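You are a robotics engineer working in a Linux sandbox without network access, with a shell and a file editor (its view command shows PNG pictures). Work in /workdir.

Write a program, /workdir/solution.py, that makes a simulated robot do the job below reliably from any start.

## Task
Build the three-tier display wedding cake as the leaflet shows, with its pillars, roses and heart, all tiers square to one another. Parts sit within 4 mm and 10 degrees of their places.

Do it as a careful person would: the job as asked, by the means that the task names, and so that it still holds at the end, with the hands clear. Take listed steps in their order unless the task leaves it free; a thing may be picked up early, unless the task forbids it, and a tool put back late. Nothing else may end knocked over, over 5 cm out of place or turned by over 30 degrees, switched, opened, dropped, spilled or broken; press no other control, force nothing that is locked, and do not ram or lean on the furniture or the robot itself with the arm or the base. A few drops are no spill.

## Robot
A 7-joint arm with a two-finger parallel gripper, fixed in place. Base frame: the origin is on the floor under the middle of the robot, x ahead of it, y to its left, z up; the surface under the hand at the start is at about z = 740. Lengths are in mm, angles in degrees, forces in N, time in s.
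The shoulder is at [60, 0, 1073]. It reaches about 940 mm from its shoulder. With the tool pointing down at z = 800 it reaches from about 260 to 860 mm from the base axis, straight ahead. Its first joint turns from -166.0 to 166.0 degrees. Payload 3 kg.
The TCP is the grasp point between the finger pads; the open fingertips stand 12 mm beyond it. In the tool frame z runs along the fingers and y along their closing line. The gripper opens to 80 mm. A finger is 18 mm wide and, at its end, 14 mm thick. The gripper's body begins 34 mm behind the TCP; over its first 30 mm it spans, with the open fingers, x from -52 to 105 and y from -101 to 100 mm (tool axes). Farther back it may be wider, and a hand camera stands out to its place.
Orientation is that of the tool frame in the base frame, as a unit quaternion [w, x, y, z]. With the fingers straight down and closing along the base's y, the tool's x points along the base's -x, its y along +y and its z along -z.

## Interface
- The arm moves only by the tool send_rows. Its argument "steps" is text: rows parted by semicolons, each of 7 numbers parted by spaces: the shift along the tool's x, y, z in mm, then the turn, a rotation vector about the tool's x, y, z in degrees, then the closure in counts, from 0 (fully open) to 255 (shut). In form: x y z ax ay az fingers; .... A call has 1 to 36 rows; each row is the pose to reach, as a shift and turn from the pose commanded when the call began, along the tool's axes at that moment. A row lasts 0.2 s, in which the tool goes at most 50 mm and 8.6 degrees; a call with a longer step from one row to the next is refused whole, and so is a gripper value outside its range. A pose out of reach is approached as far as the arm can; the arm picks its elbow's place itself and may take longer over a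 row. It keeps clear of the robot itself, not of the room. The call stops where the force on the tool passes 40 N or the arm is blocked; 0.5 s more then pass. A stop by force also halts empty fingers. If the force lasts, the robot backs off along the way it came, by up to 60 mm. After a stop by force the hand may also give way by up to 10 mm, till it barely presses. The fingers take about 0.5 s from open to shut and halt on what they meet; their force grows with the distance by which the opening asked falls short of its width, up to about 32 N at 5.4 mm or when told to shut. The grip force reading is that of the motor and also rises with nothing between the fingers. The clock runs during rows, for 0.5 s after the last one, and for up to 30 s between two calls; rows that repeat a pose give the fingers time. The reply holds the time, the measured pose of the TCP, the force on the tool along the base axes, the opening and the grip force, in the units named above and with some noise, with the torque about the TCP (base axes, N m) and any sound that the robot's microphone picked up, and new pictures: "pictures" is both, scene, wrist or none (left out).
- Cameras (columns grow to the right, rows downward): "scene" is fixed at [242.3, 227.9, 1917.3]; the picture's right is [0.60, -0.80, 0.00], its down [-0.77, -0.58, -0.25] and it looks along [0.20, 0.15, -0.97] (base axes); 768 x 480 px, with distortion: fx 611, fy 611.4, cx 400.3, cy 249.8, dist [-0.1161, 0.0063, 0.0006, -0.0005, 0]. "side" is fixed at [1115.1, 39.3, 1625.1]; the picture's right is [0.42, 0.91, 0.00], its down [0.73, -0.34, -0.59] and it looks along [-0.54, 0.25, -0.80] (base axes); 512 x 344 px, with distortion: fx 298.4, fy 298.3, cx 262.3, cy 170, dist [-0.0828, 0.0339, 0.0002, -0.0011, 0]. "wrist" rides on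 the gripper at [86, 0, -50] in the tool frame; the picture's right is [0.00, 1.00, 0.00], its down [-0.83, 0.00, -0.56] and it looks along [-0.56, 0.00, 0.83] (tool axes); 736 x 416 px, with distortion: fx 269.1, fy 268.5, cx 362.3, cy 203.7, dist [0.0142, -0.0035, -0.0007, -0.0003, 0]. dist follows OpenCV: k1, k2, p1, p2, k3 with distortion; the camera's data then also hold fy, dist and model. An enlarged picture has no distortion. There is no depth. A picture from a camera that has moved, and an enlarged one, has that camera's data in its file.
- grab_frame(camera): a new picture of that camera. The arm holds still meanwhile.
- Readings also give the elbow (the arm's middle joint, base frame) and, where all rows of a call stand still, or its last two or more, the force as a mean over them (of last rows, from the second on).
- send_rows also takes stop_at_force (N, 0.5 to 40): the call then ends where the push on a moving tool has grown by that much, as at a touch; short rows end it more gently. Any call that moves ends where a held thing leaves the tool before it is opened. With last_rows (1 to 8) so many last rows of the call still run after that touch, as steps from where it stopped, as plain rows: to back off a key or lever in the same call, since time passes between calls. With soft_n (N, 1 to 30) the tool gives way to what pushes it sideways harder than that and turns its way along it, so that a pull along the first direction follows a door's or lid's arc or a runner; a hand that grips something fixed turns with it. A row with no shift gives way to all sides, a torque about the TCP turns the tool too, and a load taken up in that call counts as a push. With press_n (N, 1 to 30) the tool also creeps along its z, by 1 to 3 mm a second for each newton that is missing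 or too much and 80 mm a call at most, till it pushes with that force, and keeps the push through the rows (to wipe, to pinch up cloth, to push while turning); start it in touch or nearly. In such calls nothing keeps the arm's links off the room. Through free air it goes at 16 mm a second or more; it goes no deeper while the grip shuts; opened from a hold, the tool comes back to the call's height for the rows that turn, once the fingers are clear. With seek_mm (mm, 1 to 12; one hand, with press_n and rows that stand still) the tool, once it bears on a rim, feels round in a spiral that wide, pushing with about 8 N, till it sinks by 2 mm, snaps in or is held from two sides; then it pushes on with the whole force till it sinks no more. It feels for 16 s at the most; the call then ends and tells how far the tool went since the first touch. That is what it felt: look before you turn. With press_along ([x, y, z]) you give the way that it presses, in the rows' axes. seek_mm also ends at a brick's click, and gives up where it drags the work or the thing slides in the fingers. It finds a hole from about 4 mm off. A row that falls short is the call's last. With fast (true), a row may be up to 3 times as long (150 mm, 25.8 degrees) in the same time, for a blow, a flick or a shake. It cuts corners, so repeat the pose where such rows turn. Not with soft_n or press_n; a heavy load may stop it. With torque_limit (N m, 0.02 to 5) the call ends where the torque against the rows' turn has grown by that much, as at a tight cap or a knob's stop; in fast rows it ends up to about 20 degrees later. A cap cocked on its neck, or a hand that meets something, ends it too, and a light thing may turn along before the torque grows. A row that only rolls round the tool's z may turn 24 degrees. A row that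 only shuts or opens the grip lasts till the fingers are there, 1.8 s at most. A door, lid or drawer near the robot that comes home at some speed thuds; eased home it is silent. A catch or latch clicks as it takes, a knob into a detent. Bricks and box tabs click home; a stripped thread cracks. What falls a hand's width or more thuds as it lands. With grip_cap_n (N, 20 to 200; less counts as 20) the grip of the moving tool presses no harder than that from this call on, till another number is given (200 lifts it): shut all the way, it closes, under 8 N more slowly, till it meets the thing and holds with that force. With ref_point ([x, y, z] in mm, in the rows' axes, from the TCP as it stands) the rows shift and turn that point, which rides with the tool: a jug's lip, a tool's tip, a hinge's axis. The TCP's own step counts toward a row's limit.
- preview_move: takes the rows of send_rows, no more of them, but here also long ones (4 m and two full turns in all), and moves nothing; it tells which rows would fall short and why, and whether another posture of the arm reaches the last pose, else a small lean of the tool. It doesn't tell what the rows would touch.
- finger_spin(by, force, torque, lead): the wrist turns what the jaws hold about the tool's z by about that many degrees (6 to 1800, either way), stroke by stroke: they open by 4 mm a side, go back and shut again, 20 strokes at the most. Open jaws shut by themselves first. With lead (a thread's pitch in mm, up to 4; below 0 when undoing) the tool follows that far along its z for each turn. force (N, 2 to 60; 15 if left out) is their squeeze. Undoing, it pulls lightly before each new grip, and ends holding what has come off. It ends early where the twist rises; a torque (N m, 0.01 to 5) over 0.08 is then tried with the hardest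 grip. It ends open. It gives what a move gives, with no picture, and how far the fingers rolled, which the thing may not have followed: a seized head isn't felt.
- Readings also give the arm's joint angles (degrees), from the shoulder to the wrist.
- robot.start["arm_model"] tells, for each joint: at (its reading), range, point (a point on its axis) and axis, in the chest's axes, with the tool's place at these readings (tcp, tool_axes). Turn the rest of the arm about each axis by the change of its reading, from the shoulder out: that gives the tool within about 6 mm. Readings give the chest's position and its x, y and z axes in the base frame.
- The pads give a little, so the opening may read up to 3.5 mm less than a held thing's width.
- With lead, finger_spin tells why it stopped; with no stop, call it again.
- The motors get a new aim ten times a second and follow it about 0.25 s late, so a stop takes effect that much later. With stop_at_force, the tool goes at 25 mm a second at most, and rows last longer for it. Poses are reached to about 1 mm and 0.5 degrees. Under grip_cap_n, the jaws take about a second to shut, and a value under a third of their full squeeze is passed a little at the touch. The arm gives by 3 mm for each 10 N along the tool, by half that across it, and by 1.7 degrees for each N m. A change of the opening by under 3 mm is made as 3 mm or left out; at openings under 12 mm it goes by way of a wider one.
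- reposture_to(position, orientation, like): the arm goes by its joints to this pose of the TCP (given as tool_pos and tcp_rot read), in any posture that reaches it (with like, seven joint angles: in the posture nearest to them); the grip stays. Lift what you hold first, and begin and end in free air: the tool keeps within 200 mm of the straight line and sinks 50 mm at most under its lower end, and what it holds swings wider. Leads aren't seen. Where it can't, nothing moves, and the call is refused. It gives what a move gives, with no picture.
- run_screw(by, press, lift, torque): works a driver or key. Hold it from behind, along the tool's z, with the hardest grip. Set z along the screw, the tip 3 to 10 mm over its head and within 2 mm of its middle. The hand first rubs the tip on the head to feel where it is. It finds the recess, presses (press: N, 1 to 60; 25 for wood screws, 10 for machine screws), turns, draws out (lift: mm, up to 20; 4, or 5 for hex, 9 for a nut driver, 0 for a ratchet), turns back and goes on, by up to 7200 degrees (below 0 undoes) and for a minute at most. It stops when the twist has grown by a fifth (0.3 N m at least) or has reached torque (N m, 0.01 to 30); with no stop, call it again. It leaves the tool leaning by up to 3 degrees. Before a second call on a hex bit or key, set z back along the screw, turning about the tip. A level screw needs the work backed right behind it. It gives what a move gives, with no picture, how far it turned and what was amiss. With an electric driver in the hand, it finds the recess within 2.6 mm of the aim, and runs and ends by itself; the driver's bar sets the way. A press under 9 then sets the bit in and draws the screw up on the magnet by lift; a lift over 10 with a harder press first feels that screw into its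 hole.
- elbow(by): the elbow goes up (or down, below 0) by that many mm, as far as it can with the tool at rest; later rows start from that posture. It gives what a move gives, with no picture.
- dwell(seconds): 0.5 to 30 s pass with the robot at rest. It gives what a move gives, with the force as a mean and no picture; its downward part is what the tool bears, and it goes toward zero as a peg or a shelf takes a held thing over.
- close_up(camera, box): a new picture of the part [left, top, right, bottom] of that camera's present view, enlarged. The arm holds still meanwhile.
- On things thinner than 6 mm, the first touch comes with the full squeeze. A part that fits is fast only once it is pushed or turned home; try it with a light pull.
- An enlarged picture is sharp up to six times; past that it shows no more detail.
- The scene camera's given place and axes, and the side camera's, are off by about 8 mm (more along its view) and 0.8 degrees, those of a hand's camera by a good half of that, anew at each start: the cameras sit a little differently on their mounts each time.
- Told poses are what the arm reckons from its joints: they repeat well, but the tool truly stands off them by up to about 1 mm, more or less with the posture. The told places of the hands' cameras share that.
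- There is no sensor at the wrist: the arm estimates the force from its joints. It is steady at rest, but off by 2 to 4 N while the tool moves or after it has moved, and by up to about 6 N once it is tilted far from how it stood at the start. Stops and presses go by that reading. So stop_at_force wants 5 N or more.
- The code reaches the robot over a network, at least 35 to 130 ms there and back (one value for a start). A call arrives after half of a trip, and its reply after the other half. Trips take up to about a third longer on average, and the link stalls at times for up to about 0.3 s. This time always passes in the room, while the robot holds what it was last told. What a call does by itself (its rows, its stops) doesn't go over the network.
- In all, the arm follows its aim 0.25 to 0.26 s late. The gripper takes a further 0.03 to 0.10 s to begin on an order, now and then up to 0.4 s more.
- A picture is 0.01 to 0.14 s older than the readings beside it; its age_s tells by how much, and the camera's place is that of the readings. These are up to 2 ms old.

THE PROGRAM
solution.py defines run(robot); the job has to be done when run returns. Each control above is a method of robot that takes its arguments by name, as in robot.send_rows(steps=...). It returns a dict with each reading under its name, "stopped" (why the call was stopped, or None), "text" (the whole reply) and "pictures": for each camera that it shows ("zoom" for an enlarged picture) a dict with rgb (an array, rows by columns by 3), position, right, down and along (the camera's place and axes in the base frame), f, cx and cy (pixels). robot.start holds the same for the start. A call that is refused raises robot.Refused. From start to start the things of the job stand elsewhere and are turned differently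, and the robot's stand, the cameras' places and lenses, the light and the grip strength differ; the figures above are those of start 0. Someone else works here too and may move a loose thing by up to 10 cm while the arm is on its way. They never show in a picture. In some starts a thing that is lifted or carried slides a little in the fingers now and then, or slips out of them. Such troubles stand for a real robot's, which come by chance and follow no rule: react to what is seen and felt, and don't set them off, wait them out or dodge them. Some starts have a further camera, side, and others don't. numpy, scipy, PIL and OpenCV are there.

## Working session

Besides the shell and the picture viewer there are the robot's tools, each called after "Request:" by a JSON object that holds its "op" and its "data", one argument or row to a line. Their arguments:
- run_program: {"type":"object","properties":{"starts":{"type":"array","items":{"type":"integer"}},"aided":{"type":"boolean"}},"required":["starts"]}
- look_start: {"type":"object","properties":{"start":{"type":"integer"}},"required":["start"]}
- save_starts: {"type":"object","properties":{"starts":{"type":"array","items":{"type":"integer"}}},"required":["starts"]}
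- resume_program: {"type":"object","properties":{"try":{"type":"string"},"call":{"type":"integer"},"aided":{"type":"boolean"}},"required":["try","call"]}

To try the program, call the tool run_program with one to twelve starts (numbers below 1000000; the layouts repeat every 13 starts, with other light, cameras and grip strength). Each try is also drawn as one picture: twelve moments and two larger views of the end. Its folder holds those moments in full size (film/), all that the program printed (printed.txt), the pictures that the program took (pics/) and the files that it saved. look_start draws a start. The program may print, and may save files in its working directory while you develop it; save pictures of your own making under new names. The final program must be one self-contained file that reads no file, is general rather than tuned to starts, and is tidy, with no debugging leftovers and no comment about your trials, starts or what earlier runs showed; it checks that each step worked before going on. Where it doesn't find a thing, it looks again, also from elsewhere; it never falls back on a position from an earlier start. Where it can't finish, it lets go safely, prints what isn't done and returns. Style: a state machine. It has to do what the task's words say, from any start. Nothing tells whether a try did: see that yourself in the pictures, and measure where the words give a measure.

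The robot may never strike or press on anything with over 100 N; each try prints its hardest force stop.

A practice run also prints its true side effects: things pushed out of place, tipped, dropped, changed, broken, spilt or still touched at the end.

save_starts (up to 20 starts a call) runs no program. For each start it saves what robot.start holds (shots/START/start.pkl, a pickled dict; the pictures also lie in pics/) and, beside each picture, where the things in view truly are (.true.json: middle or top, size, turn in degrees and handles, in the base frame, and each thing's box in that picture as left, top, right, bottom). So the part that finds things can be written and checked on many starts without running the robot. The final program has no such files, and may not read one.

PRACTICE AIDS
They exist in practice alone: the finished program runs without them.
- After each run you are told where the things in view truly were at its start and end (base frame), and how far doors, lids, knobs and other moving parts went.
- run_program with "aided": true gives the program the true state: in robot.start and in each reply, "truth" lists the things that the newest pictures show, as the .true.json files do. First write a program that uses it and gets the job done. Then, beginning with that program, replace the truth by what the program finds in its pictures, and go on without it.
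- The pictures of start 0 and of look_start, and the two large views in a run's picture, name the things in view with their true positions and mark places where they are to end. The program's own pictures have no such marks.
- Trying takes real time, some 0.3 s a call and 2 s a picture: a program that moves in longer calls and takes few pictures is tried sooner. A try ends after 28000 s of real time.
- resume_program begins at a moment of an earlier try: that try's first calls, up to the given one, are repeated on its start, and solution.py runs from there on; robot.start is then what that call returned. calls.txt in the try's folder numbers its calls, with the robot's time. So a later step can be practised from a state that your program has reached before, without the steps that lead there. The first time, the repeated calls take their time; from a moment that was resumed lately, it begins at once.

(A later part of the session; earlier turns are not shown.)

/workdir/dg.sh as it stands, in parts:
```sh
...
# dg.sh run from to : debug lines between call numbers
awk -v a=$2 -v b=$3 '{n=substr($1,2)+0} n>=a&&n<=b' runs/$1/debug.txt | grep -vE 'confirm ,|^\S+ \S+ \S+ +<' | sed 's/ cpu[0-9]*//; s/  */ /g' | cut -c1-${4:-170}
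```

```bash
cd /workdir && grep -E "pick|STOP|TROUBLE|placing|opening|== locate|seated" runs/021_start43/debug.txt | sed 's/ cpu[0-9]*//; s/  */ /g; s/the force on the tool//; s/send_rows stopped in//; s/changed by as much as was ask/touch/' | cut -c1-135 | head -90
```

```text
[55 v23] == locate <small rose [382.82 435.38 762.9 ] yaw 155.6 tilt 178.3>
[62 v26] pick [382.84 435.08 774.89 22.42 -13.62 57.13] cost 3.7 grip (0, 0, -12)
[67 v27] STOP  row 10:  touch [382.3, 434.9, 778.1] [0.1, 0.7, -0.6]
[67 v27] TROUBLE Trouble('the fingers met something')
[89 v36] == locate <small rose [143.87 588.85 762.87] yaw 148.3 tilt 178.9>
[97 v39] pick [143.6 588.98 758.75 -6.1 -38.57 171.01] cost 3.5 grip (0, 0, 15)
[104 v40] opening 31.8 hold [ 2.89 0.02 -2.95] [-0.64 -0. 0.76]
[105 v40] STOP  row 7: the held thing left the tool; the commanded pose is [142.5, 589.1, 785.3] [2.1, 0.6, -2.4]
[105 v40] TROUBLE Trouble('the small rose did not come up')
[141 v55] == locate <small rose [382.87 435.4 763.16] yaw 153.2 tilt 178.6>
[148 v58] pick [382.82 435.1 775.02 13.75 -21.79 29.31] cost 3.7 grip (0, 0, -12)
[153 v59] STOP  row 10:  touch [383.1, 435.2, 778.7] [0.3, 1.4, 0.6]
[153 v59] TROUBLE Trouble('the fingers met something')
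[189 v74] == locate <small rose [383.09 435.44 762.84] yaw 155.4 tilt 178.5>
[196 v77] pick [383.02 434.99 794.67 0. 0. 35. ] cost -13.1 grip (0, 0, 0)
[204 v78] == locate <small rose [380.02 417.81 762.79] yaw 152.5 tilt 178.9>
[210 v81] pick [382.79 435.52 774.87 -3.62 -14.22 159.81] cost 3.9 grip (0, 0, -12)
[220 v82] opening 6.3 hold [-3.86 0.08 13.82] [-0.25 0.01 0.97]
[223 v83] placing [424.87 347.01 777.13 -5.88 11.68 30.09] cost 5.6 None
[231 v85] STOP  row 6:  touche [425.2, 346.8, 777.3] [0.1, 1.1, -1.3]
[239 v88] == locate <small rose [143.22 588.57 762.96] yaw 153.3 tilt 179.3>
[245 v91] pick [142.84 588.6 758.93 28.23 -19.89 53.37] cost 3.5 grip (0, 0, 15)
[256 v92] opening 31.8 hold [-2.39 0.08 -2.75] [ 0.58 -0.01 0.82]
[261 v93] placing [282.33 463.32 758.91 39.52 22.82 -59.94] cost 7.5 None
[269 v95] STOP  row 5:  touche [282.0, 463.6, 757.7] [-0.2, 0.0, -1.9]
[280 v98] == locate <small rose [249.85 612.91 772.19] yaw -44.6 tilt 0.8>
[280 v98] pick [249.61 613.03 790.69 -0.35 -0.75 64.72] cost 0.1 grip (0, 0, 18.5)
[291 v99] opening 31.8 hold [-0.03 0.04 18.59] [-0. -0. -1.]
[295 v100] placing [512.73 532.68 833.9 -0.19 -0.69 45.2 ] cost 0.7 seat(bottom tier,(-72, 0, 74))
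[303 v102] STOP  row 17:  touch [513.2, 533.6, 833.0] [-0.5, 0.9, -1.2]
[306 v103] seated [-0.15 0.12 0.36] 0.1078873807912245
[306 v103] == locate <small rose [295.38 567.63 772.63] yaw -45.0 tilt 0.2>
[306 v103] pick [295.31 567.68 791.13 -0.13 -0.2 58.17] cost 0.0 grip (0, 0, 18.5)
[316 v104] opening 31.5 hold [ 0.01 -0.02 19.02] [ 0. 0. -1.]
[320 v105] placing [615.02 532.91 834.89 -0.38 0.37 45.19] cost 0.7 seat(bottom tier,(0, 72, 74))
[328 v107] STOP  row 16:  touch [615.1, 533.7, 833.9] [-0.2, 0.7, -0.6]
[331 v108] seated [-0.1 0.23 0.29] 0.09707489660729483
[331 v108] == locate <small rose [286.32 456.6 758.26] yaw 34.1 tilt 100.8>
[338 v111] pick [278.64 471.34 768.29 -35.55 -32.77 112.41] cost 4.3 grip (0, 0, 18.5)
[349 v112] opening 31.8 hold [ 5.62 0.27 20.84] [-0.71 -0.01 -0.71]
[352 v113] placing [513.05 420.73 832.76 42.52 -0.19 90.35] cost 2.4 seat(bottom tier,(0, -72, 74))
[360 v115] STOP  row 7:  touche [511.8, 420.2, 848.3] [0.3, -0.6, -0.8]
[364 v116] seated [ 1.46 -1.28 -1.15] 0.18321883772102437
[364 v116] == locate <small rose [425.73 347.38 762.79] yaw -50.0 tilt 178.9>
[371 v119] pick [425.44 347.61 774.83 -11.29 10.51 41.92] cost 3.4 grip (0, 0, -12)
[381 v120] STOP  row 1:  passed its limit at 40 N (the [425.9, 348.6, 777.3] [-0.3, 0.3, -1.4]
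[381 v120] opening 5.9 hold [-3.05 0.1 14.03] [-0.25 0.01 0.97]
[384 v121] placing [475.29 297.55 777.67 -5.25 10.47 30.07] cost 13.1 None
[392 v123] STOP  row 5:  touche [475.8, 297.5, 777.8] [-1.4, 1.0, -1.1]
[400 v126] == locate <small rose [475.88 297.91 762.94] yaw -74.8 tilt 179.2>
[406 v129] pick [475.98 297.93 775.02 -10.05 11.93 37.92] cost 3.4 grip (0, 0, -12)
[416 v130] opening 6.3 hold [-2.69 0.1 14.15] [-0.25 0.01 0.97]
[419 v131] placing [475.44 297.66 776.86 -5.03 9.68 30.05] cost 13.1 None
[427 v133] STOP  row 5:  touche [475.5, 298.1, 777.6] [-0.7, 1.5, -2.3]
[435 v136] == locate <small rose [476.18 298.73 762.6 ] yaw -105.2 tilt 179.2>
[442 v139] pick [476.22 298.96 775. -8.7 12.73 32.79] cost 3.4 grip (0, 0, -12)
[450 v140] STOP  row 2:  passed its limit at 40 N (the [476.2, 299.1, 777.5] [-1.3, 0.1, -1.0]
[450 v140] TROUBLE Trouble('the arm was stopped')
[476 v152] == locate <small rose [476.26 297.36 763.03] yaw 153.5 tilt 179.5>
[482 v155] pick [476.32 297.6 774.84 6.15 -24.06 15.92] cost 3.7 grip (0, 0, -12)
[487 v156] STOP  row 10:  touch [475.9, 297.8, 778.2] [1.0, 0.2, -0.3]
[487 v156] TROUBLE Trouble('the fingers met something')
[510 v165] == locate <small rose [475.92 297.45 762.91] yaw 154.7 tilt 179.4>
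[517 v168] pick [476.3 297.55 794.81 0. 0. 30. ] cost -13.1 grip (0, 0, 0)
[525 v169] == locate <small rose [467.06 313.14 762.94] yaw 154.4 tilt 179.5>
[531 v172] pick [458.84 318.18 791.9 0. 0. 50. ] cost -13.0 grip (0, 0, 0)
[539 v173] == locate <small rose [479.36 298.23 763.63] yaw 122.9 tilt 139.6>
[545 v176] pick [476.14 297.76 774.75 18.22 -15.87 49.49] cost 3.6 grip (0, 0, -12)
[550 v177] STOP  row 10:  touch [476.1, 296.5, 777.7] [0.5, -0.4, 0.9]
[550 v177] TROUBLE Trouble('the fingers met something')
[582 v189] == locate <small rose [475.97 297.83 762.64] yaw 150.6 tilt 179.2>
[589 v192] pick [475.94 297.78 775.06 18.9 5.08 104.29] cost 3.7 grip (0, 0, -12)
[594 v193] STOP  row 10:  touch [476.2, 296.9, 777.8] [0.4, 0.2, -1.0]
[594 v193] TROUBLE Trouble('the fingers met something')
[622 v205] == locate <small rose [475.48 297.65 762.74] yaw 12.4 tilt 178.8>
[629 v208] pick [475.77 297.88 794.85 0. 0. 75. ] cost -13.0 grip (0, 0, 0)
[637 v209] == locate <small rose [466.72 313.27 763.01] yaw 14.7 tilt 178.8>
[644 v212] pick [458.18 318.49 792.14 0. 0. 5. ] cost -12.8 grip (0, 0, 0)
[652 v213] == locate <small rose [478.68 298.26 764. ] yaw 125.1 tilt 139.2>
[660 v216] pick [475.83 297.78 774.94 -2.91 14.78 10.19] cost 3.4 grip (0, 0, -12)
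[670 v217] opening 6.3 hold [-2.49 -0.02 13.98] [-0.25 -0. 0.97]
[674 v218] placing [426.17 347.45 777.14 -5.5 11.22 30.09] cost 13.3 None
[682 v220] STOP  row 6:  touche [426.2, 347.0, 777.2] [-0.7, 0.7, -1.3]
[691 v223] == locate <small rose [425.71 347.16 762.46] yaw -75.2 tilt 178.9>
[698 v226] pick [425.57 347.26 774.87 -9.48 12.17 32.72] cost 3.5 grip (0, 0, -12)
[708 v227] opening 5.9 hold [-3.04 0.04 14.12] [-0.25 0. 0.97]
[711 v228] placing [425.78 347.16 777.19 -5.71 11.13 30.07] cost 13.3 None
[719 v230] STOP  row 5:  touche [426.7, 347.2, 777.2] [-0.4, 0.7, -1.2]
[728 v233] == locate <small rose [426.29 346.97 762.71] yaw -75.5 tilt 179.2>
[735 v236] pick [426.26 347.17 774.96 -11.54 10.16 46.26] cost 3.4 grip (0, 0, -12)
```

```bash
cd /workdir && cat > ev.sh <<'E'
#!/bin/sh
# ev.sh run from to : main events
awk -v a=$2 -v b=$3 '{n=substr($1,2)+0} n>=a&&n<=b' runs/$1/debug.txt | grep -E "pick|STOP|TROUBLE|placing|opening|== locate|seated|seek|find_loose" | sed 's/ cpu[0-9]*//; s/  */ /g; s/the force on the tool//; s/send_rows stopped in//; s/changed by as much as was aske*/touch/; s/\(\.[0-9]\)[0-9]*/\1/g; s/\[v[0-9].*\] ->//' | cut -c1-135
E
chmod +x ev.sh; ./ev.sh 021_start50 140 520; echo; ./ev.sh 021_start39 170 470
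```

```text
[145 v47] opening 32.0 hold [ 2.4 -0.1 18.2] [-0.0 0.0 -1. ]
[148 v48] placing [534.9 466.7 833.6 3.6 -2.3 43.6] cost 0.6 seat(bottom tier,(0, 72, 74))
[150 v50] TROUBLE Trouble('the bottom tier has moved')
[166 v56] placing [417.4 394.9 833.6 4.4 -3.4 43.1] cost 0.6 seat(bottom tier,(-72, 0, 74))
[174 v58] STOP  row 6:  touch [416.4, 396.5, 855.0] [0.6, 1.2, -0.7]
[175 v58] STOP  row 3: it sank and bears again, or is held from two sides; [415.6, 396.1, 835.2] [0.2, -0.2, 0.5]
[175 v58] seek [ -0.8 -0.4 -19.8]
[178 v59] seated [-1.4 0.6 0.0] 0.1
[178 v59] == locate <small rose [180.3 555.5 771.3] yaw -45.8 tilt 0.3>
[178 v59] pick [180.3 555.6 789.8 -0.1 -0.2 49.5] cost 0.1 grip (0, 0, 18.5)
[185 v60] opening 31.9 hold [ 0.2 -0.0 18.6 ] [ 0. 0. -1.]
[188 v61] placing [515.7 289.3 832.8 -0.0 -0.3 28.2] cost 0.7 seat(bottom tier,(72, 0, 74))
[196 v63] STOP  row 17:  touch [515.3, 291.0, 832.2] [-0.5, 0.7, 0.6]
[199 v64] seated [-0.8 0.4 0.3] 0.1
[199 v64] == locate <small rose [ 59.8 559.2 756.2] yaw -9.0 tilt 89.1>
[206 v67] pick [ 43.8 550.4 758.9 29.4 -51.3 -150.1] cost 2.3 grip (0, 0, 18.5)
[213 v68] opening 31.3 hold [ 6.6 0.0 17.6] [-0.4 -0. -0.8]
[216 v69] STOP  row 31: the held thing left the tool; the commanded pose is [318.7, 384.9, 867.5] [-0.7, -0.6, -0.3]
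[216 v69] TROUBLE Trouble('the arm was stopped on its way')
[245 v81] find_loose small rose,  [[680.4 240.3 765.1] yaw 106.8 tilt 84.0, 0.7, 0.9]
[251 v84] find_loose small rose,  [[316.7 440.6 761.7] yaw 153.3 tilt 178.9, 0.5, 0.9]
[251 v84] == locate <small rose [680.4 240.3 765.1] yaw 106.8 tilt 84.0>
[258 v87] pick [680.3 258.9 766.4 -24.9 -0.2 90.6 ] cost 1.2 grip (0, 0, 18.5)
[268 v88] opening 31.7 hold [15.6 0.1 9.4] [-0.8 -0.0 -0.5 ]
[271 v89] placing [413.6 291.9 832.5 56.3 -17.2 73.4] cost 2.8 seat(bottom tier,(0, -72, 74))
[279 v91] STOP  row 7:  touch [413.2, 292.5, 849.7] [-1.0, -0.1, 3.4]
[280 v91] STOP  row 15:  touch [413.1, 292.1, 832.2] [-0.9, 0.0, 2.8]
[283 v92] seated [-1.1 -1.4 -0.6] 0.0
[283 v92] == locate <small rose [316.7 440.6 761.7] yaw 153.3 tilt 178.9>
[291 v95] pick [316.4 440.7 776.9 -4.0 -3.9 124.4 ] cost 3.9 grip (0, 0, -12)
[302 v96] opening 6.5 hold [-1.2 0.0 15.6] [-0.0 0. 1. ]
[306 v97] placing [ 58.3 558.2 777.5 -3.5 0.9 90.0] cost 6.3 None
[314 v99] STOP  row 5:  touch [58.7, 558.8, 777.7] [-0.1, -0.2, 0.3]
[323 v102] == locate <small rose [ 58.4 559.2 761.9] yaw -31.6 tilt 178.1>
[330 v105] pick [ 58.2 559.2 774.0 27.0 9.7 112.3] cost 3.8 grip (0, 0, -12)
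[341 v106] TROUBLE Trouble('the small rose is not in the fingers')
[343 v106] STOP  row 3:  touch [55.5, 558.8, 777.6] [-0.7, -0.8, 1.0]
[372 v118] find_loose small rose,  [[ 55.8 559.2 762.0] yaw 150.9 tilt 178.4, 0.5, 0.9]
[372 v118] == locate <small rose [ 55.8 559.2 762.0] yaw 150.9 tilt 178.4>
[379 v121] pick [ 55.5 559.1 773.7 14.4 -2.5 86.0] cost 3.4 grip (0, 0, -12)
[384 v122] STOP  row 10:  touch [54.7, 559.5, 776.6] [-0.4, -0.4, 0.9]
[384 v122] TROUBLE Trouble('the fingers met something')
[405 v131] == locate <small rose [ 55.4 558.9 761.8] yaw 150.9 tilt 178.8>
[411 v134] pick [ 55.5 559.3 793.7 0. 0. 75. ] cost -11.4 grip (0, 0, 0)
[420 v135] == locate <small rose [ 46.8 574.6 761.8] yaw 148.0 tilt 178.9>
[426 v138] find_loose small rose,  [[ 55.8 559.2 761.8] yaw 149.6 tilt 179.0, 0.5, 0.9]
[426 v138] pick [ 55.6 559.2 773.8 11.8 -10.0 52.8] cost 3.5 grip (0, 0, -12)
[437 v139] opening 6.1 hold [ 4.1 -0.0 13.6] [ 0.2 -0. 0.9]
[441 v140] placing [ 51.3 545.2 763.3 50.7 -29.2 -122.7] cost 8.3 None
[446 v142] STOP  row 4:  passed its limit at 40 N (the [51.8, 544.9, 763.7] [-0.3, 0.0, 0.2]
[457 v145] find_loose small rose,  [[ 59.4 550.9 756.4] yaw -18.0 tilt 89.9, 0.6, 0.9]
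[457 v145] == locate <small rose [ 59.4 550.9 756.4] yaw -18.0 tilt 89.9>
[464 v148] pick [ 65.8 563.6 784.2 0. 0. 75. ] cost -10.9 grip (0, 0, 0)
[469 v149] STOP  row 24:  touch [66.0, 565.4, 784.2] [0.6, 0.9, -0.4]
[472 v149] == locate <small rose [ 50.2 566.6 755.9] yaw -34.5 tilt 90.1>
[478 v152] find_loose small rose,  [[ 64.4 589.6 762.1] yaw 16.0 tilt 179.1, 0.5, 0.9]
[478 v152] pick [ 64.6 589.7 774.1 14.0 -2.9 75.7] cost 3.4 grip (0, 0, -12)
[488 v153] STOP  row 1:  passed its limit at 40 N (the [65.8, 590.2, 776.5] [-0.8, 0.0, -1.4]
[488 v153] opening 9.4 hold [ 4.5 -0.0 13.6] [ 0.2 -0. 0.9]
[492 v154] placing [ 50.3 546.2 762.7 51.8 -29.9 -119.6] cost 8.5 None
[500 v156] STOP  row 5:  touch [50.6, 546.7, 763.7] [0.2, 0.3, 2.3]
[510 v159] find_loose small rose,  [[ 56.9 553.4 756.0] yaw 8.6 tilt 89.3, 0.6, 0.9]
[510 v159] == locate <small rose [ 56.9 553.4 756.0] yaw 8.6 tilt 89.3>
[517 v162] pick [ 66.1 569.6 763.7 -26.1 14.8 -119.5] cost 3.1 grip (0, 0, 18.5)

[172 v57] opening 6.4 hold [-2.7 0.1 13.6] [-0.2 0.0 0.9]
[175 v58] placing [453.2 144.9 763.7 51.2 -29.5 60.7] cost 8.5 None
[183 v60] STOP  row 5:  touch [452.9, 144.7, 763.9] [2.0, 0.5, 2.4]
[194 v63] find_loose small rose,  [[474.9 180.0 763.7] yaw -123.3 tilt 172.6, 0.2, 0.6]
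[194 v63] TROUBLE Trouble('the small rose is not where it was put')
[222 v75] find_loose small rose,  [[475.5 182.4 762.4] yaw 153.7 tilt 178.6, 0.6, 0.9]
[222 v75] == locate <small rose [475.5 182.4 762.4] yaw 153.7 tilt 178.6>
[230 v78] pick [475.3 182.5 774.2 -19.5 -8.4 111.3 ] cost 3.9 grip (0, 0, -12)
[241 v79] STOP  row 1:  passed its limit at 40 N (the [475.4, 183.2, 777.3] [-0.5, 0.7, -0.3]
[241 v79] TROUBLE Trouble('the small rose is not in the fingers')
[270 v91] find_loose small rose,  [[ 28.3 576.5 757.6] yaw 173.2 tilt 87.9, 0.6, 0.9]
[278 v94] find_loose small rose,  [[411.0 220.6 757.0] yaw -80.8 tilt 89.6, 0.6, 0.9]
[287 v97] find_loose small rose,  [[475.3 182.2 762.2] yaw 152.7 tilt 178.5, 0.6, 0.9]
[287 v97] == locate <small rose [ 28.3 576.5 757.6] yaw 173.2 tilt 87.9>
[293 v100] pick [ 12.2 567.5 758.1 25.7 -46.7 -151.1] cost 1.8 grip (0, 0, 18.5)
[304 v101] opening 31.7 hold [10.0 0.1 15.2] [-0.5 -0.0 -0.8]
[308 v102] placing [440.6 347.8 832.3 32.2 -8.5 75.0] cost 1.6 seat(bottom tier,(0, -72, 74))
[316 v104] STOP  row 14:  touch [440.3, 347.5, 832.9] [-1.4, 0.2, 1.6]
[319 v105] seated [-0.1 -1.5 0.0] 0.2
[319 v105] == locate <small rose [411.0 220.6 757.0] yaw -80.8 tilt 89.6>
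[326 v108] pick [401.9 204.7 757.0 51.6 -29.7 60.0] cost 1.7 grip (0, 0, 18.5)
[334 v109] opening 31.5 hold [-8.8 0.1 15.6] [ 0.5 -0.0 -0.8]
[337 v110] placing [440.5 450.9 831.9 -21.7 21.3 44.9] cost 2.7 seat(bottom tier,(-72, 0, 74))
[345 v112] STOP  row 16:  touch [440.9, 451.4, 832.6] [0.3, 1.7, -0.1]
[348 v113] seated [0.4 0.4 0.2] 0.0
[348 v113] == locate <small rose [475.3 182.2 762.2] yaw 152.7 tilt 178.5>
[354 v116] pick [475.2 182.3 774.4 24.7 -16.4 58.8] cost 3.9 grip (0, 0, -12)
[359 v117] STOP  row 11:  touch [474.8, 181.9, 777.4] [-0.7, 2.3, 2.9]
[359 v117] TROUBLE Trouble('the fingers met something')
[388 v129] find_loose small rose,  [[475.7 182.3 762.1] yaw 151.5 tilt 178.5, 0.6, 0.9]
[388 v129] == locate <small rose [475.7 182.3 762.1] yaw 151.5 tilt 178.5>
[395 v132] pick [475.2 182.4 794.3 0. 0. 25. ] cost -11.8 grip (0, 0, 0)
[403 v133] == locate <small rose [458.6 188.4 762.3] yaw 150.8 tilt 178.8>
[412 v136] find_loose small rose,  [[475.6 182.3 762.4 ] yaw 153.9 tilt 178.9, 0.6, 0.9]
[412 v136] pick [475.4 182.4 774.4 20.9 11.9 121.0] cost 4.4 grip (0, 0, -12)
[417 v137] STOP  row 10:  touch [475.8, 181.1, 776.9] [1.9, 1.4, 1.3]
[417 v137] TROUBLE Trouble('the fingers met something')
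[437 v146] == locate <small rose [212.8 487.1 772.1] yaw -45.9 tilt 0.3>
[437 v146] pick [212.8 487.2 790.6 -0.2 -0.1 78.9] cost 0.1 grip (0, 0, 18.5)
[447 v147] opening 32.1 hold [ 0.0 0.0 18.5] [-0.0 -0. -1. ]
[450 v148] placing [542.6 348.8 833.3 -0.1 0.0 30.0] cost 0.7 seat(bottom tier,(72, 0, 74))
[458 v150] STOP  row 17:  touch [543.4, 348.3, 832.9] [-0.1, 1.2, 0.0]
[461 v151] seated [ 0.9 -0.2 0.4 ] 0.0
[461 v151] == locate <small rose [475.8 181.7 762.4] yaw 153.9 tilt 178.8>
[470 v154] pick [476.0 181.8 758.1 -2.4 -46.2 177.9] cost 4.7 grip (0, 0, 15)
```

```bash
cd /workdir && wc -l src/*.py && cat mk.sh && cat src/c_arm.py
```

```text
  373 src/a_geom.py
  311 src/b_vision.py
  215 src/c_arm.py
  427 src/d_bench.py
  218 src/e_plan.py
  314 src/f_job.py
 1858 total
#!/bin/sh
cd /workdir; cat src/*.py > solution.py; for f in "$@"; do cat dev/$f.py >> solution.py; done; python3 -c "import solution"


# --------------------------------------------------------------------------------- arm

GRIP_FORCE = 20


class Trouble(Exception):
    """A move or a check did not go as planned."""


def hand_pose(state):
    """The tool's pose from its position, its lean about the base's x and y, and its yaw."""
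    return shift(*state[:3]) @ turn(*state[3:5]) @ turn(z=state[5]) @ DOWNWARD


def hand_state(pose):
    lean = swing(-UP, pose[:3, 2])
    return np.r_[pose[:3, 3], rotation_vector(lean)[:2], bearing((inverse(lean) @ pose @ DOWNWARD)[:3, 0])]


def lean_of(pose):
    return 180 - tilt(pose)


class Arm:
    """The robot's readings, kinematics and moves."""

    # Balls that cover the forearm: how far back from the wrist, how far to its side, and the radius.
    FOREARM = np.array([(0, 0, 60), (0, 80, 58), (65, 95, 42), (130, 85, 44), (190, 45, 56), (260, 0, 64), (340, 0, 85)])

    def __init__(self, robot):
        self.robot, start = robot, robot.start
        model, chest = start["arm_model"], shift(*start["chest position"])
        chest[:3, :3] = np.array(start["chest axes"]).T
        self.zero, self.limits = np.array(model["at"]), np.array(model["range"])
        self.points, self.axes = transform(chest, model["point"]), unit(np.array(model["axis"]) @ chest[:3, :3].T)
        self.tool = shift(*model["tcp"])
        self.tool[:3, :3] = Rotation.from_matrix(np.array(model["tool_axes"]).T).as_matrix()
        self.tool = chest @ self.tool
        self.closure = 0
        self.read(start)

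    def read(self, reply):
        w, x, y, z = reply["tcp_rot"]
        self.pose = shift(*reply["tool_pos"])
        self.pose[:3, :3] = Rotation.from_quat([x, y, z, w]).as_matrix()
        self.joints, self.opening = np.array(reply["joint angles"]), reply["gripper_width"]
        self.force = np.array(reply["ft_force"])

    def frames(self, joints):
        """The tool's pose, and a point and the direction of each joint's axis."""
        pose, points, axes = np.eye(4), [], []
        for point, axis, angle in zip(self.points, self.axes, joints - self.zero):
            points.append(transform(pose, point))
            axes.append(pose[:3, :3] @ axis)
            step = turn(*axis * angle)
            step[:3, 3] = point - step[:3, :3] @ point
            pose = pose @ step
        return pose @ self.tool, np.array(points), np.array(axes)

    def solve(self, joints, goal, rounds, margin, raise_elbow=0.0):
        """The joints at the goal, reached by least motion; None if out of reach or near a limit."""
        for _ in range(rounds):
            pose, points, axes = self.frames(joints)
            error = np.r_[(goal - pose)[:3, 3] / 300, cv2.Rodrigues(goal[:3, :3] @ pose[:3, :3].T)[0][:, 0]]
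            if length(error) < 0.003:
                free = np.minimum(joints - self.limits[:, 0], self.limits[:, 1] - joints)
                return joints if free.min() > margin and joints[3] > 22 + margin else None
            slopes = np.vstack([np.cross(axes, pose[:3, 3] - points).T / 300, axes.T])
            undo = slopes.T @ np.linalg.inv(slopes @ slopes.T + 1e-4 * np.eye(6))
            wish = -raise_elbow * joints[2] * np.eye(7)[2]
            step = np.degrees(undo @ error) + wish - undo @ slopes @ wish
            joints = joints + step * min(1, 20 / abs(step).max())
        return None

    def posture(self, goal):
        """The joints at the goal with the elbow up, or None."""
        heading, (low, high) = bearing(goal[:3, 3]), self.limits[6]
        roll = (heading - hand_state(goal)[5] - (low + high) / 2 + 180) % 360 + (low + high) / 2 - 180
        return self.solve(np.array([heading, 10, 0, 115, 0, 55, roll]), goal, 20, 14, 1.0)

    def link_clearances(self, postures, things):
        """For each posture, how far the wrist, the forearm and the elbow stay from the things."""
        centres = []
        for joints in postures:
            pose, points, axes = self.frames(joints)
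            centres += [*transform(pose, [(0, 0, -200), (0, 0, -245)]),
                        *points[5] + self.FOREARM[:, :2] @ [-axes[4], axes[5]]]
        gaps = np.min([thing.distance(np.array(centres)) for thing in things], 0)
        return (gaps.reshape(len(postures), -1) - [62, 58, *self.FOREARM[:, 2]]).min(1)

    @staticmethod
    def detours(start, end, middle_of_table):
        """Corners for the way between two states of the hand: first low and plain ones, then any."""
        yield []
        top = max(start[2], end[2])
        for height in top + np.array([0, 35, 75, 130, 200]):
            first, last = np.r_[start[:2], height, start[3:]], np.r_[end[:2], height, end[3:]]
            middle = (first[:3] + last[:3]) / 2
            inner = np.r_[unit(unit(middle[:2]) + unit(middle_of_table[:2])) * 500, height]
            for via in ([], [np.r_[middle, start[3:]]], [np.r_[middle, end[3:]]],
                        [np.r_[inner, 0, 0, start[5]], np.r_[inner, 0, 0, end[5]]]):
                yield [first, *via, last]
        draw = np.random.default_rng(0).uniform
        for extra in range(60):
            height = top + draw(0, 60 + 4 * extra)
            first, last = (np.r_[state[:2], draw(state[2], min(height, state[2] + 200)), state[3:]] for state in (start, end))
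            yield [first, *(np.r_[unit(state[:2]) * draw(430, max(430, length(state[:2]))), height,
                                  state[3:5] * draw(), state[5]] for state in (start, end)), last]

    def route(self, goal, things, skin):
        """Legs of closely spaced poses that lead to the goal clear of the things; or None."""
        start, end = hand_state(self.pose), hand_state(goal)
        goal_joints = self.posture(goal)
        if goal_joints is None:
            return None
        rolled = (goal_joints - self.joints) @ [1, 0, 1, 0, 0, 0, -1]
        end[5] += 360 * round((start[5] + rolled - end[5]) / 360)
        ends = clearances([self.pose, goal], skin, things, 15) - 1.5
        for detour in self.detours(start, end, things[0].middle):
            corners = [start, *detour, end]
            legs = [np.linspace(a, b, 3 * int(np.ceil(max(length((b - a)[:3]) / 39, (length((b - a)[3:5])
                    + abs(b - a)[5]) / 7.8, 1e-3))) + 1)[1:] for a, b in zip(corners, corners[1:])
                    if abs(b - a).max() > 0 or not detour]
            states = np.vstack([start, *legs])
            run = np.cumsum(length(np.diff(states, axis=0) * [1, 1, 0, 2, 2, 2]))
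            wanted = np.minimum(np.minimum(ends[0] + 0.1 * run, ends[1] + 0.1 * (run[-1] - run)), 14)
            poses = [hand_pose(state) for state in states[1:]]
            if (clearances(poses, skin, things, 15) >= wanted).all() and self.can_follow(poses[2::3], goal_joints, things):
                return [[hand_pose(state) for state in leg[2::3]] for leg in legs]
        return None

    def can_follow(self, poses, goal_joints, things):
        """Whether the arm gets through the poses with its links clear and its wrist not turned over."""
        postures = [self.joints]
        for pose in poses:
            postures.append(self.solve(postures[-1], pose, 6, 3))
            if postures[-1] is None:
                return False
        gaps = self.link_clearances(postures, things)
        return gaps.min() >= min(12, gaps[0] - 3) and abs(postures[-1] - goal_joints)[4] < 80

    def follow(self, poses, **options):
        """Goes through the poses, a row each.  False if the robot stopped on the way."""
        for first in range(0, len(poses), 36):
            steps = [inverse(self.pose) @ pose for pose in poses[first:first + 36]]
            rows = [" ".join(f"{value:.2f}" for value in (*step[:3, 3], *rotation_vector(step))) + f" {self.closure}"
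                    for step in steps]
            reply = self.robot.send_rows(steps=";".join(rows), **options)
            self.read(reply)
            if reply["stopped"]:
                return False
        return True

    def glide(self, goal, step=25.0, rest=1, **options):
        """Goes straight to the goal, in rows of that many mm."""
        way, spin = (goal - self.pose)[:3, 3], rotation_vector(goal @ inverse(self.pose))
        count = int(max(length(way) / step, length(spin) / min(step, 7))) + 1
        shares = np.minimum(np.arange(1, count + rest + 1) / count, 1)
        return self.follow([placed(turn(*spin * share) @ self.pose, self.pose[:3, 3] + way * share)
                            for share in shares], **options)

    def rise(self, height, step=25.0, **options):
        return self.glide(shift(z=height) @ self.pose, step, **options)

    def settle(self, goal):
        """Corrects the pose till the tool stands at the goal."""
        for _ in range(4):
            miss = inverse(self.pose) @ goal
            if length(miss[:3, 3]) < 0.35 and length(rotation_vector(miss)) < 0.3:
                break
            if not self.glide(goal, 8):
                raise Trouble("the arm was stopped")

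    def seek(self):
        """Presses down, feeling round for a hole."""
        self.follow([self.pose] * 3, press_n=10, seek_mm=6, press_along=(-UP @ self.pose[:3, :3]).round(3).tolist())

    def unwind(self, things, skin):
        """Takes the usual posture in free air: with the upper arm upright, the tool hardly moves for it."""
        joints = np.array([bearing(things[0].middle), 0, 0, 100, 0, 80, self.limits[6].mean()])
        goal = self.frames(joints)[0]
        self.follow_route(goal, things, skin)
        for _ in range(6):
            if abs(joints - self.joints).max() < 30:
                return
            postures = np.linspace(self.joints, joints, 20)
            poses = [self.frames(posture)[0] for posture in postures]
            if min(*clearances(poses, skin, things, 70), *self.link_clearances(postures, things)) >= 70:
                x, y, z, w = Rotation.from_matrix(goal[:3, :3]).as_quat().tolist()
                with suppress(self.robot.Refused):
                    return self.read(self.robot.reposture_to(position=goal[:3, 3].tolist(), orientation=[w, x, y, z],
                                                             like=joints.tolist()))
            self.rise(min(45, goal[2, 3] - self.pose[2, 3]), 8, stop_at_force=15)

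    def follow_route(self, goal, things, skin):
        legs = self.route(goal, things, skin)
        if legs and not self.follow([pose for leg in legs for pose in leg + leg[-1:]] + [goal]):
            raise Trouble("the arm was stopped on its way")
        return legs is not None

    def travel(self, goal, things, skin):
        """Goes to the goal round the things.  False if there is no way."""
        usual = self.posture(self.pose)
        if 15 < abs(self.joints[2]) < 60 and usual is not None and self.link_clearances([usual], things)[0] > 20:
            self.read(self.robot.elbow(by=200))
        if abs(self.joints[2]) < 60 and self.follow_route(goal, things, skin):
            return True
        self.unwind(things, skin)
        return self.follow_route(goal, things, skin)

    def open_to(self, width):
        self.closure = int(np.clip(round(255 * (1 - width / 80)), 0, 255))
        self.follow([self.pose] * 4, grip_cap_n=GRIP_FORCE)
```

```bash
cd /workdir && cat src/f_job.py
```

```text
# ------------------------------------------------------------------- the state machine

TOUCH = 7               # the push that counts as a touch
MOST_TROUBLES = 60
AT_REST = np.array([430, 60, 1200, 0, 0, 0])
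NUDGES = (0, 0, 4, -4)  # shifts along the camera's line of sight, tried in turn where a part won't go in


class State(Enum):
    SURVEY = auto()       # find everything on the table
    FORESEE = auto()      # find a later part that the growing cake would put out of reach
    CHOOSE = auto()       # pick the next part of the leaflet's current step
    LOCATE = auto()       # measure that part and plan its grasp
    APPROACH = auto()     # hover over it and look once more
    DRAG = auto()         # drag it out of a corner
    GRASP = auto()
    LIFT = auto()         # lift it and measure how it is held
    CARRY = auto()
    SET_DOWN = auto()
    RELEASE = auto()
    VERIFY = auto()       # see where the part has come to rest
    REVIEW = auto()       # check a finished step before the next covers it
    RECOVER = auto()
    GIVE_UP = auto()
    FINISH = auto()
    DONE = auto()


class Builder:
    """Each state is a method of the same name that gives the next state."""

    def __init__(self, robot):
        self.robot, self.arm = robot, Arm(robot)
        self.bench = Bench(robot, self.arm)
        self.part = self.pick = self.placing = None
        self.target = None          # the pose of the placing's seat, as last seen
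        self.settled_hold = None    # the part's pose in the tool frame, as of the grasp or the last slide
        self.early = False          # whether the part is only being brought nearer, before its turn
        self.stocked = False        # whether everything has been looked for
        self.reviewed = 0           # how many of the leaflet's steps are done and checked
        self.surveys = self.troubles = self.troubles_in_hand = 0
        self.failures = Counter()

    def run(self):
        state = State.SURVEY
        while state is not State.DONE:
            try:
                state = getattr(self, state.name.lower())()
            except (Trouble, self.robot.Refused) as trouble:
                print(f"{state.name.lower()}: {trouble}")
                self.troubles += 1
                if state is State.GIVE_UP:
                    break
                state = State.RECOVER if self.troubles < MOST_TROUBLES else State.GIVE_UP
        undone = [kind.name for kind, _, _ in STEPS[self.reviewed:]]
        print("Not done: " + ", ".join(undone) if undone else "The cake is built.")

    # ---- the held part

    @property
    def hold(self):
        return self.bench.load.pose

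    def check_grip(self):
        if not -5 < self.arm.opening - self.pick.grip.width < 3:
            raise Trouble(f"the {self.part.kind.name} is not in the fingers")

    def measure_hold(self, view):
        """Fits the held part in a view.  It may have slid, or swung about the closing line."""
        self.check_grip()
        tool, best = self.arm.pose, (0.3, None)
        for slide, swung in product((0, 6, 12), (0, -12, 12, -25, 25)):
            guess = shift(z=-slide) @ tool @ turn(y=swung) @ self.settled_hold
            pose, share = fit(Thing(self.part.kind, guess), [view], [], (0.4, 1, 1, 1, 2, 1), (5, 3, 1.5, 0.8), tool)
            best = max(best, (np.nan_to_num(share) - slide / 150 - abs(swung) / 80, pose), key=FIRST)
            if best[0] > 0.6:
                break
        if best[1] is not None:
            self.bench.load.pose = inverse(tool) @ best[1]
            if length((self.hold - self.settled_hold)[:3, 3]) > 2.5:
                self.settled_hold = self.hold

    def aim(self):
        """The tool's pose that brings the part, as it is held now, to its place."""
        part = self.placing.tool @ self.hold
        if self.placing.seat is None:
            return shift(z=self.placing.floor - transform(part, self.part.kind.corners)[:, 2].min()) @ self.placing.tool
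        if self.part.kind.square:
            return nearest_quarter(self.target, part) @ inverse(self.hold)
        return placed(swing(part[:3, 2], self.target[:3, 2]) @ part, self.target[:3, 3]) @ inverse(self.hold)

    def height_left(self):
        return (self.arm.pose - self.aim())[2, 3]

    def ease_in(self):
        """Helps a part on that has stopped on the rim or in the mouth of its seat.  The hand gives way
        toward the middle at each stop, so each push starts from where the last one ended."""
        before = self.part.kind.depth - 2.5
        if before < self.height_left() < before + 6:
            self.arm.seek()
        while 2.5 < self.height_left() < before:
            before = self.height_left() - 0.5
            self.arm.rise(-before - 4, 1.5, stop_at_force=2 * TOUCH)
        self.check_grip()

    # ---- states

    def survey(self):
        bench, steps = self.bench, STEPS[self.reviewed:][:1] if self.stocked else STEPS
        if bench.calibrated:
            views = [view for k in (0, 1) for view in bench.take_overviews(*OVERVIEWS[(self.surveys + k) % len(OVERVIEWS)])]
        else:
            views = bench.start_survey()
        self.surveys += 1
        bench.check_large(views)
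        if bench.load:
            return State.CARRY
        if any(kind.colours for kind, _, _ in steps):
            bench.check_small(views, steps)
        self.stocked |= self.surveys > 2 or all(bench.all(kind) for kind in LARGE)
        return State.FORESEE if self.stocked else State.SURVEY

    def foresee(self):
        bench = self.bench
        for part in (thing for kind, _, _ in STEPS[self.reviewed + 1:] for thing in bench.all(kind)):
            if not (part.seat or self.failures[part] > 2
                    or Planner(bench, part, to_come=bench.cake_before(part.kind)).any_pick(part)):
                if Planner(bench, part).any_pick(part):
                    self.part, self.early = part, True
                    return State.LOCATE
        return State.CHOOSE

    def choose(self):
        kind, _, points = STEPS[self.reviewed]
        parts = [thing for thing in self.bench.all(kind) if not thing.built_in]
        if len(self.bench.all(kind)) - len(parts) >= len(points):
            return State.REVIEW
        if not parts:
            raise Trouble(f"no {kind.name} was found")
        self.part = min(parts, key=lambda thing: (self.failures[thing], thing.seat is not None, tilt(thing.pose) < 20))
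        self.early = False
        return State.LOCATE

    def locate(self):
        bench, part = self.bench, self.part
        if (not part.seat or self.failures[part]) and not bench.locate(part):
            raise Trouble(f"the {part.kind.name} is no longer where it was")
        self.failures[part] += 1
        planner = Planner(bench, part)
        self.pick = planner.any_pick(part) if self.early else planner.best_pick(part)
        mishaps = sum(length(pose[:3, 3] - part.middle) < 35 for pose in bench.mishaps)
        if not part.seat and (self.pick is None or mishaps % 3 == 2):
            self.pick = planner.best_drag(part) or self.pick
        if self.pick is None:
            raise Trouble(f"no way to take the {part.kind.name}")
        return State.APPROACH

    def approach(self):
        bench, part, before = self.bench, self.part, self.part.pose
        self.arm.open_to(self.pick.grip.width + SPARE_OPENING)
        if not bench.travel(shift(z=HOVER) @ self.pick.tool):
            raise Trouble(f"no free way to the {part.kind.name}")
        there = bench.confirm(part, [bench.close_up(part)], SEATED if part.seat else (1.5, 1.5, 0.5, 1, 1, 1.5))
        correction = part.pose @ inverse(before)
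        if there is False or length(transform(correction, part.middle) - part.middle) > 4:
            raise Trouble(f"the {part.kind.name} has moved")
        self.pick.tool = correction @ self.pick.tool if part.kind.square else \
            shift(*transform(correction, self.pick.tool[:3, 3]) - self.pick.tool[:3, 3]) @ self.pick.tool
        self.pick.part = correction @ self.pick.part
        bench.mishaps.append(self.pick.tool)
        if not self.arm.glide(shift(z=HOVER - 15) @ self.pick.tool, 4.5, stop_at_force=2 * TOUCH):
            raise Trouble("the fingers met something")
        return State.GRASP if self.pick.drag is None else State.DRAG

    def drag(self):
        arm = self.arm
        arm.glide(shift(z=-6) @ self.pick.tool, 2, stop_at_force=TOUCH)
        arm.rise(-1.5)
        arm.glide(shift(*self.pick.drag) @ arm.pose, 4, stop_at_force=3 * TOUCH)
        arm.rise(HOVER, 5, stop_at_force=2 * TOUCH)
        self.part.pose = shift(*0.6 * self.pick.drag) @ self.part.pose
        if self.failures[self.part] > 6:
            raise Trouble(f"the {self.part.kind.name} could not be freed")
        return State.LOCATE

    def grasp(self):
        arm, grip = self.arm, self.pick.grip
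        if not arm.glide(self.pick.tool, 4.5, stop_at_force=TOUCH + 2):
            raise Trouble("the fingers met something")
        arm.settle(self.pick.tool)
        arm.open_to(0)
        self.check_grip()
        hold = inverse(arm.pose) @ self.pick.part
        self.settled_hold = shift(y=-transform(hold, grip.point)[1]) @ hold
        self.bench.load = Thing(self.part.kind, self.settled_hold)
        self.bench.things.remove(self.part)
        self.bench.mishaps.pop()
        self.troubles_in_hand = 0
        return State.LIFT

    def lift(self):
        if not self.arm.rise(self.part.kind.depth + 20, 5, stop_at_force=25):
            raise Trouble(f"the {self.part.kind.name} did not come up")
        self.part.seat = None
        self.measure_hold(self.bench.close_up(self.bench.held))
        return State.CARRY

    def carry(self):
        bench, kind = self.bench, self.part.kind
        planner = Planner(bench, self.part, 0.2, bench.cake_before(kind) if self.early else ())
        aside = 1 if self.early else (0, 0, 1, 2)[self.troubles_in_hand % 4]
        self.placing = planner.best_placing(self.hold, self.pick.grip, aside)
        if self.placing is None:
            raise Trouble(f"no place to put the {kind.name}")
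        self.target = self.placing.seat.pose if self.placing.seat else None
        if not bench.travel(shift(z=(kind.depth if self.placing.seat else 0) + 15) @ self.aim()):
            raise Trouble(f"no free way for the {kind.name}")
        self.check_grip()
        return State.SET_DOWN

    def set_down(self):
        arm, bench, kind, seat = self.arm, self.bench, self.part.kind, self.placing.seat
        depth = kind.depth if seat else 0
        slack = 8 + 10 * self.troubles_in_hand if not seat else depth - 9 if kind.colours else 3
        for nudge in NUDGES:
            views = [bench.close_up(bench.held, 18), bench.picture()]
            self.measure_hold(views[0])
            if seat:
                self.target = bench.sight_seat(seat, views)
            goal = shift(*nudge * turn(z=hand_state(arm.pose)[5])[:3, 0]) @ self.aim()
            if length(rotation_vector(inverse(goal) @ self.placing.tool)) > 6:
                return State.CARRY
            if not arm.glide(shift(z=depth + 4) @ goal, 4, stop_at_force=TOUCH + 3):
                raise Trouble(f"the {kind.name} met something")
            arm.settle(shift(z=depth + 4) @ goal)
            touched = not arm.glide(shift(z=-8) @ goal, 2, stop_at_force=TOUCH)
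            self.check_grip()
            if touched and seat:
                self.ease_in()
            if touched and self.height_left() < slack:
                return State.RELEASE
            arm.rise(depth + 12 - self.height_left(), 5)
            if not (touched and seat):
                break
        bench.mishaps.append(self.placing.tool)
        raise Trouble(f"the {kind.name} did not come to rest in its place")

    def release(self):
        part, seat = self.part, self.placing.seat
        part.pose, part.seat = self.aim() @ self.hold, seat
        self.arm.open_to(self.pick.grip.width + SPARE_OPENING)
        self.bench.load = None
        self.bench.things.append(part)
        if not self.arm.rise(HOVER, 5, stop_at_force=2 * TOUCH):
            raise Trouble("the fingers caught on something")
        return State.VERIFY

    def verify(self):
        bench, part, seat = self.bench, self.part, self.placing.seat
        if not (seat and bench.confirm(part, [bench.close_up(part)], SEATED) and bench.seat_of(part) is seat):
            if seat:
                bench.confirm(seat.holder, bench.look_round(seat.holder), SEATED if seat.holder.seat else STANDING)
            if not bench.locate(part):
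                raise Trouble(f"the {part.kind.name} is not where it was put")
        if part.built_in:
            self.failures[part] = 0
        return State.FORESEE if self.early else State.CHOOSE

    def review(self):
        bench, (kind, holder, _) = self.bench, STEPS[self.reviewed]
        parts, holder = bench.all(kind), bench.one(holder)
        views = bench.look_round(parts[0] if len(parts) == 1 else holder)
        if bench.confirm(holder, views, SEATED if holder.seat else STANDING) is False and not holder.seat:
            raise Trouble(f"the {holder.kind.name} has moved")
        for part in parts:
            if bench.confirm(part, views, SEATED) is False or bench.seat_of(part) is None:
                if not bench.locate(part):
                    raise Trouble(f"a {kind.name} is missing from the cake")
        if all(part.built_in for part in parts):
            self.reviewed += 1
        return State.CHOOSE if self.reviewed < len(STEPS) else State.FINISH

    def recover(self):
        arm = self.arm
        if self.bench.load and arm.opening > self.pick.grip.width - 5:
            self.troubles_in_hand += 1
        else:
            self.bench.load, self.troubles_in_hand = None, 0
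            if arm.closure == 255:
                arm.open_to(arm.opening + SPARE_OPENING)
        arm.rise(HOVER, 5, stop_at_force=25)
        return State.SURVEY if self.troubles_in_hand < 8 else State.GIVE_UP

    def give_up(self):
        arm, bench = self.arm, self.bench
        if bench.load:
            placing = Planner(bench, self.part, 0.2).best_placing(self.hold, self.pick.grip, 2)
            with suppress(Trouble):
                if placing:
                    bench.travel(shift(z=15) @ placing.tool)
            if not arm.rise(TABLE_HEIGHT - 10 - bench.held.corners[:, 2].min(), 5, stop_at_force=TOUCH):
                arm.open_to(self.pick.grip.width + SPARE_OPENING)
        arm.rise(HOVER + 40, 5, stop_at_force=25)
        return State.DONE

    def finish(self):
        self.bench.travel(hand_pose(AT_REST))
        return State.DONE


def run(robot):
    Builder(robot).run()
```

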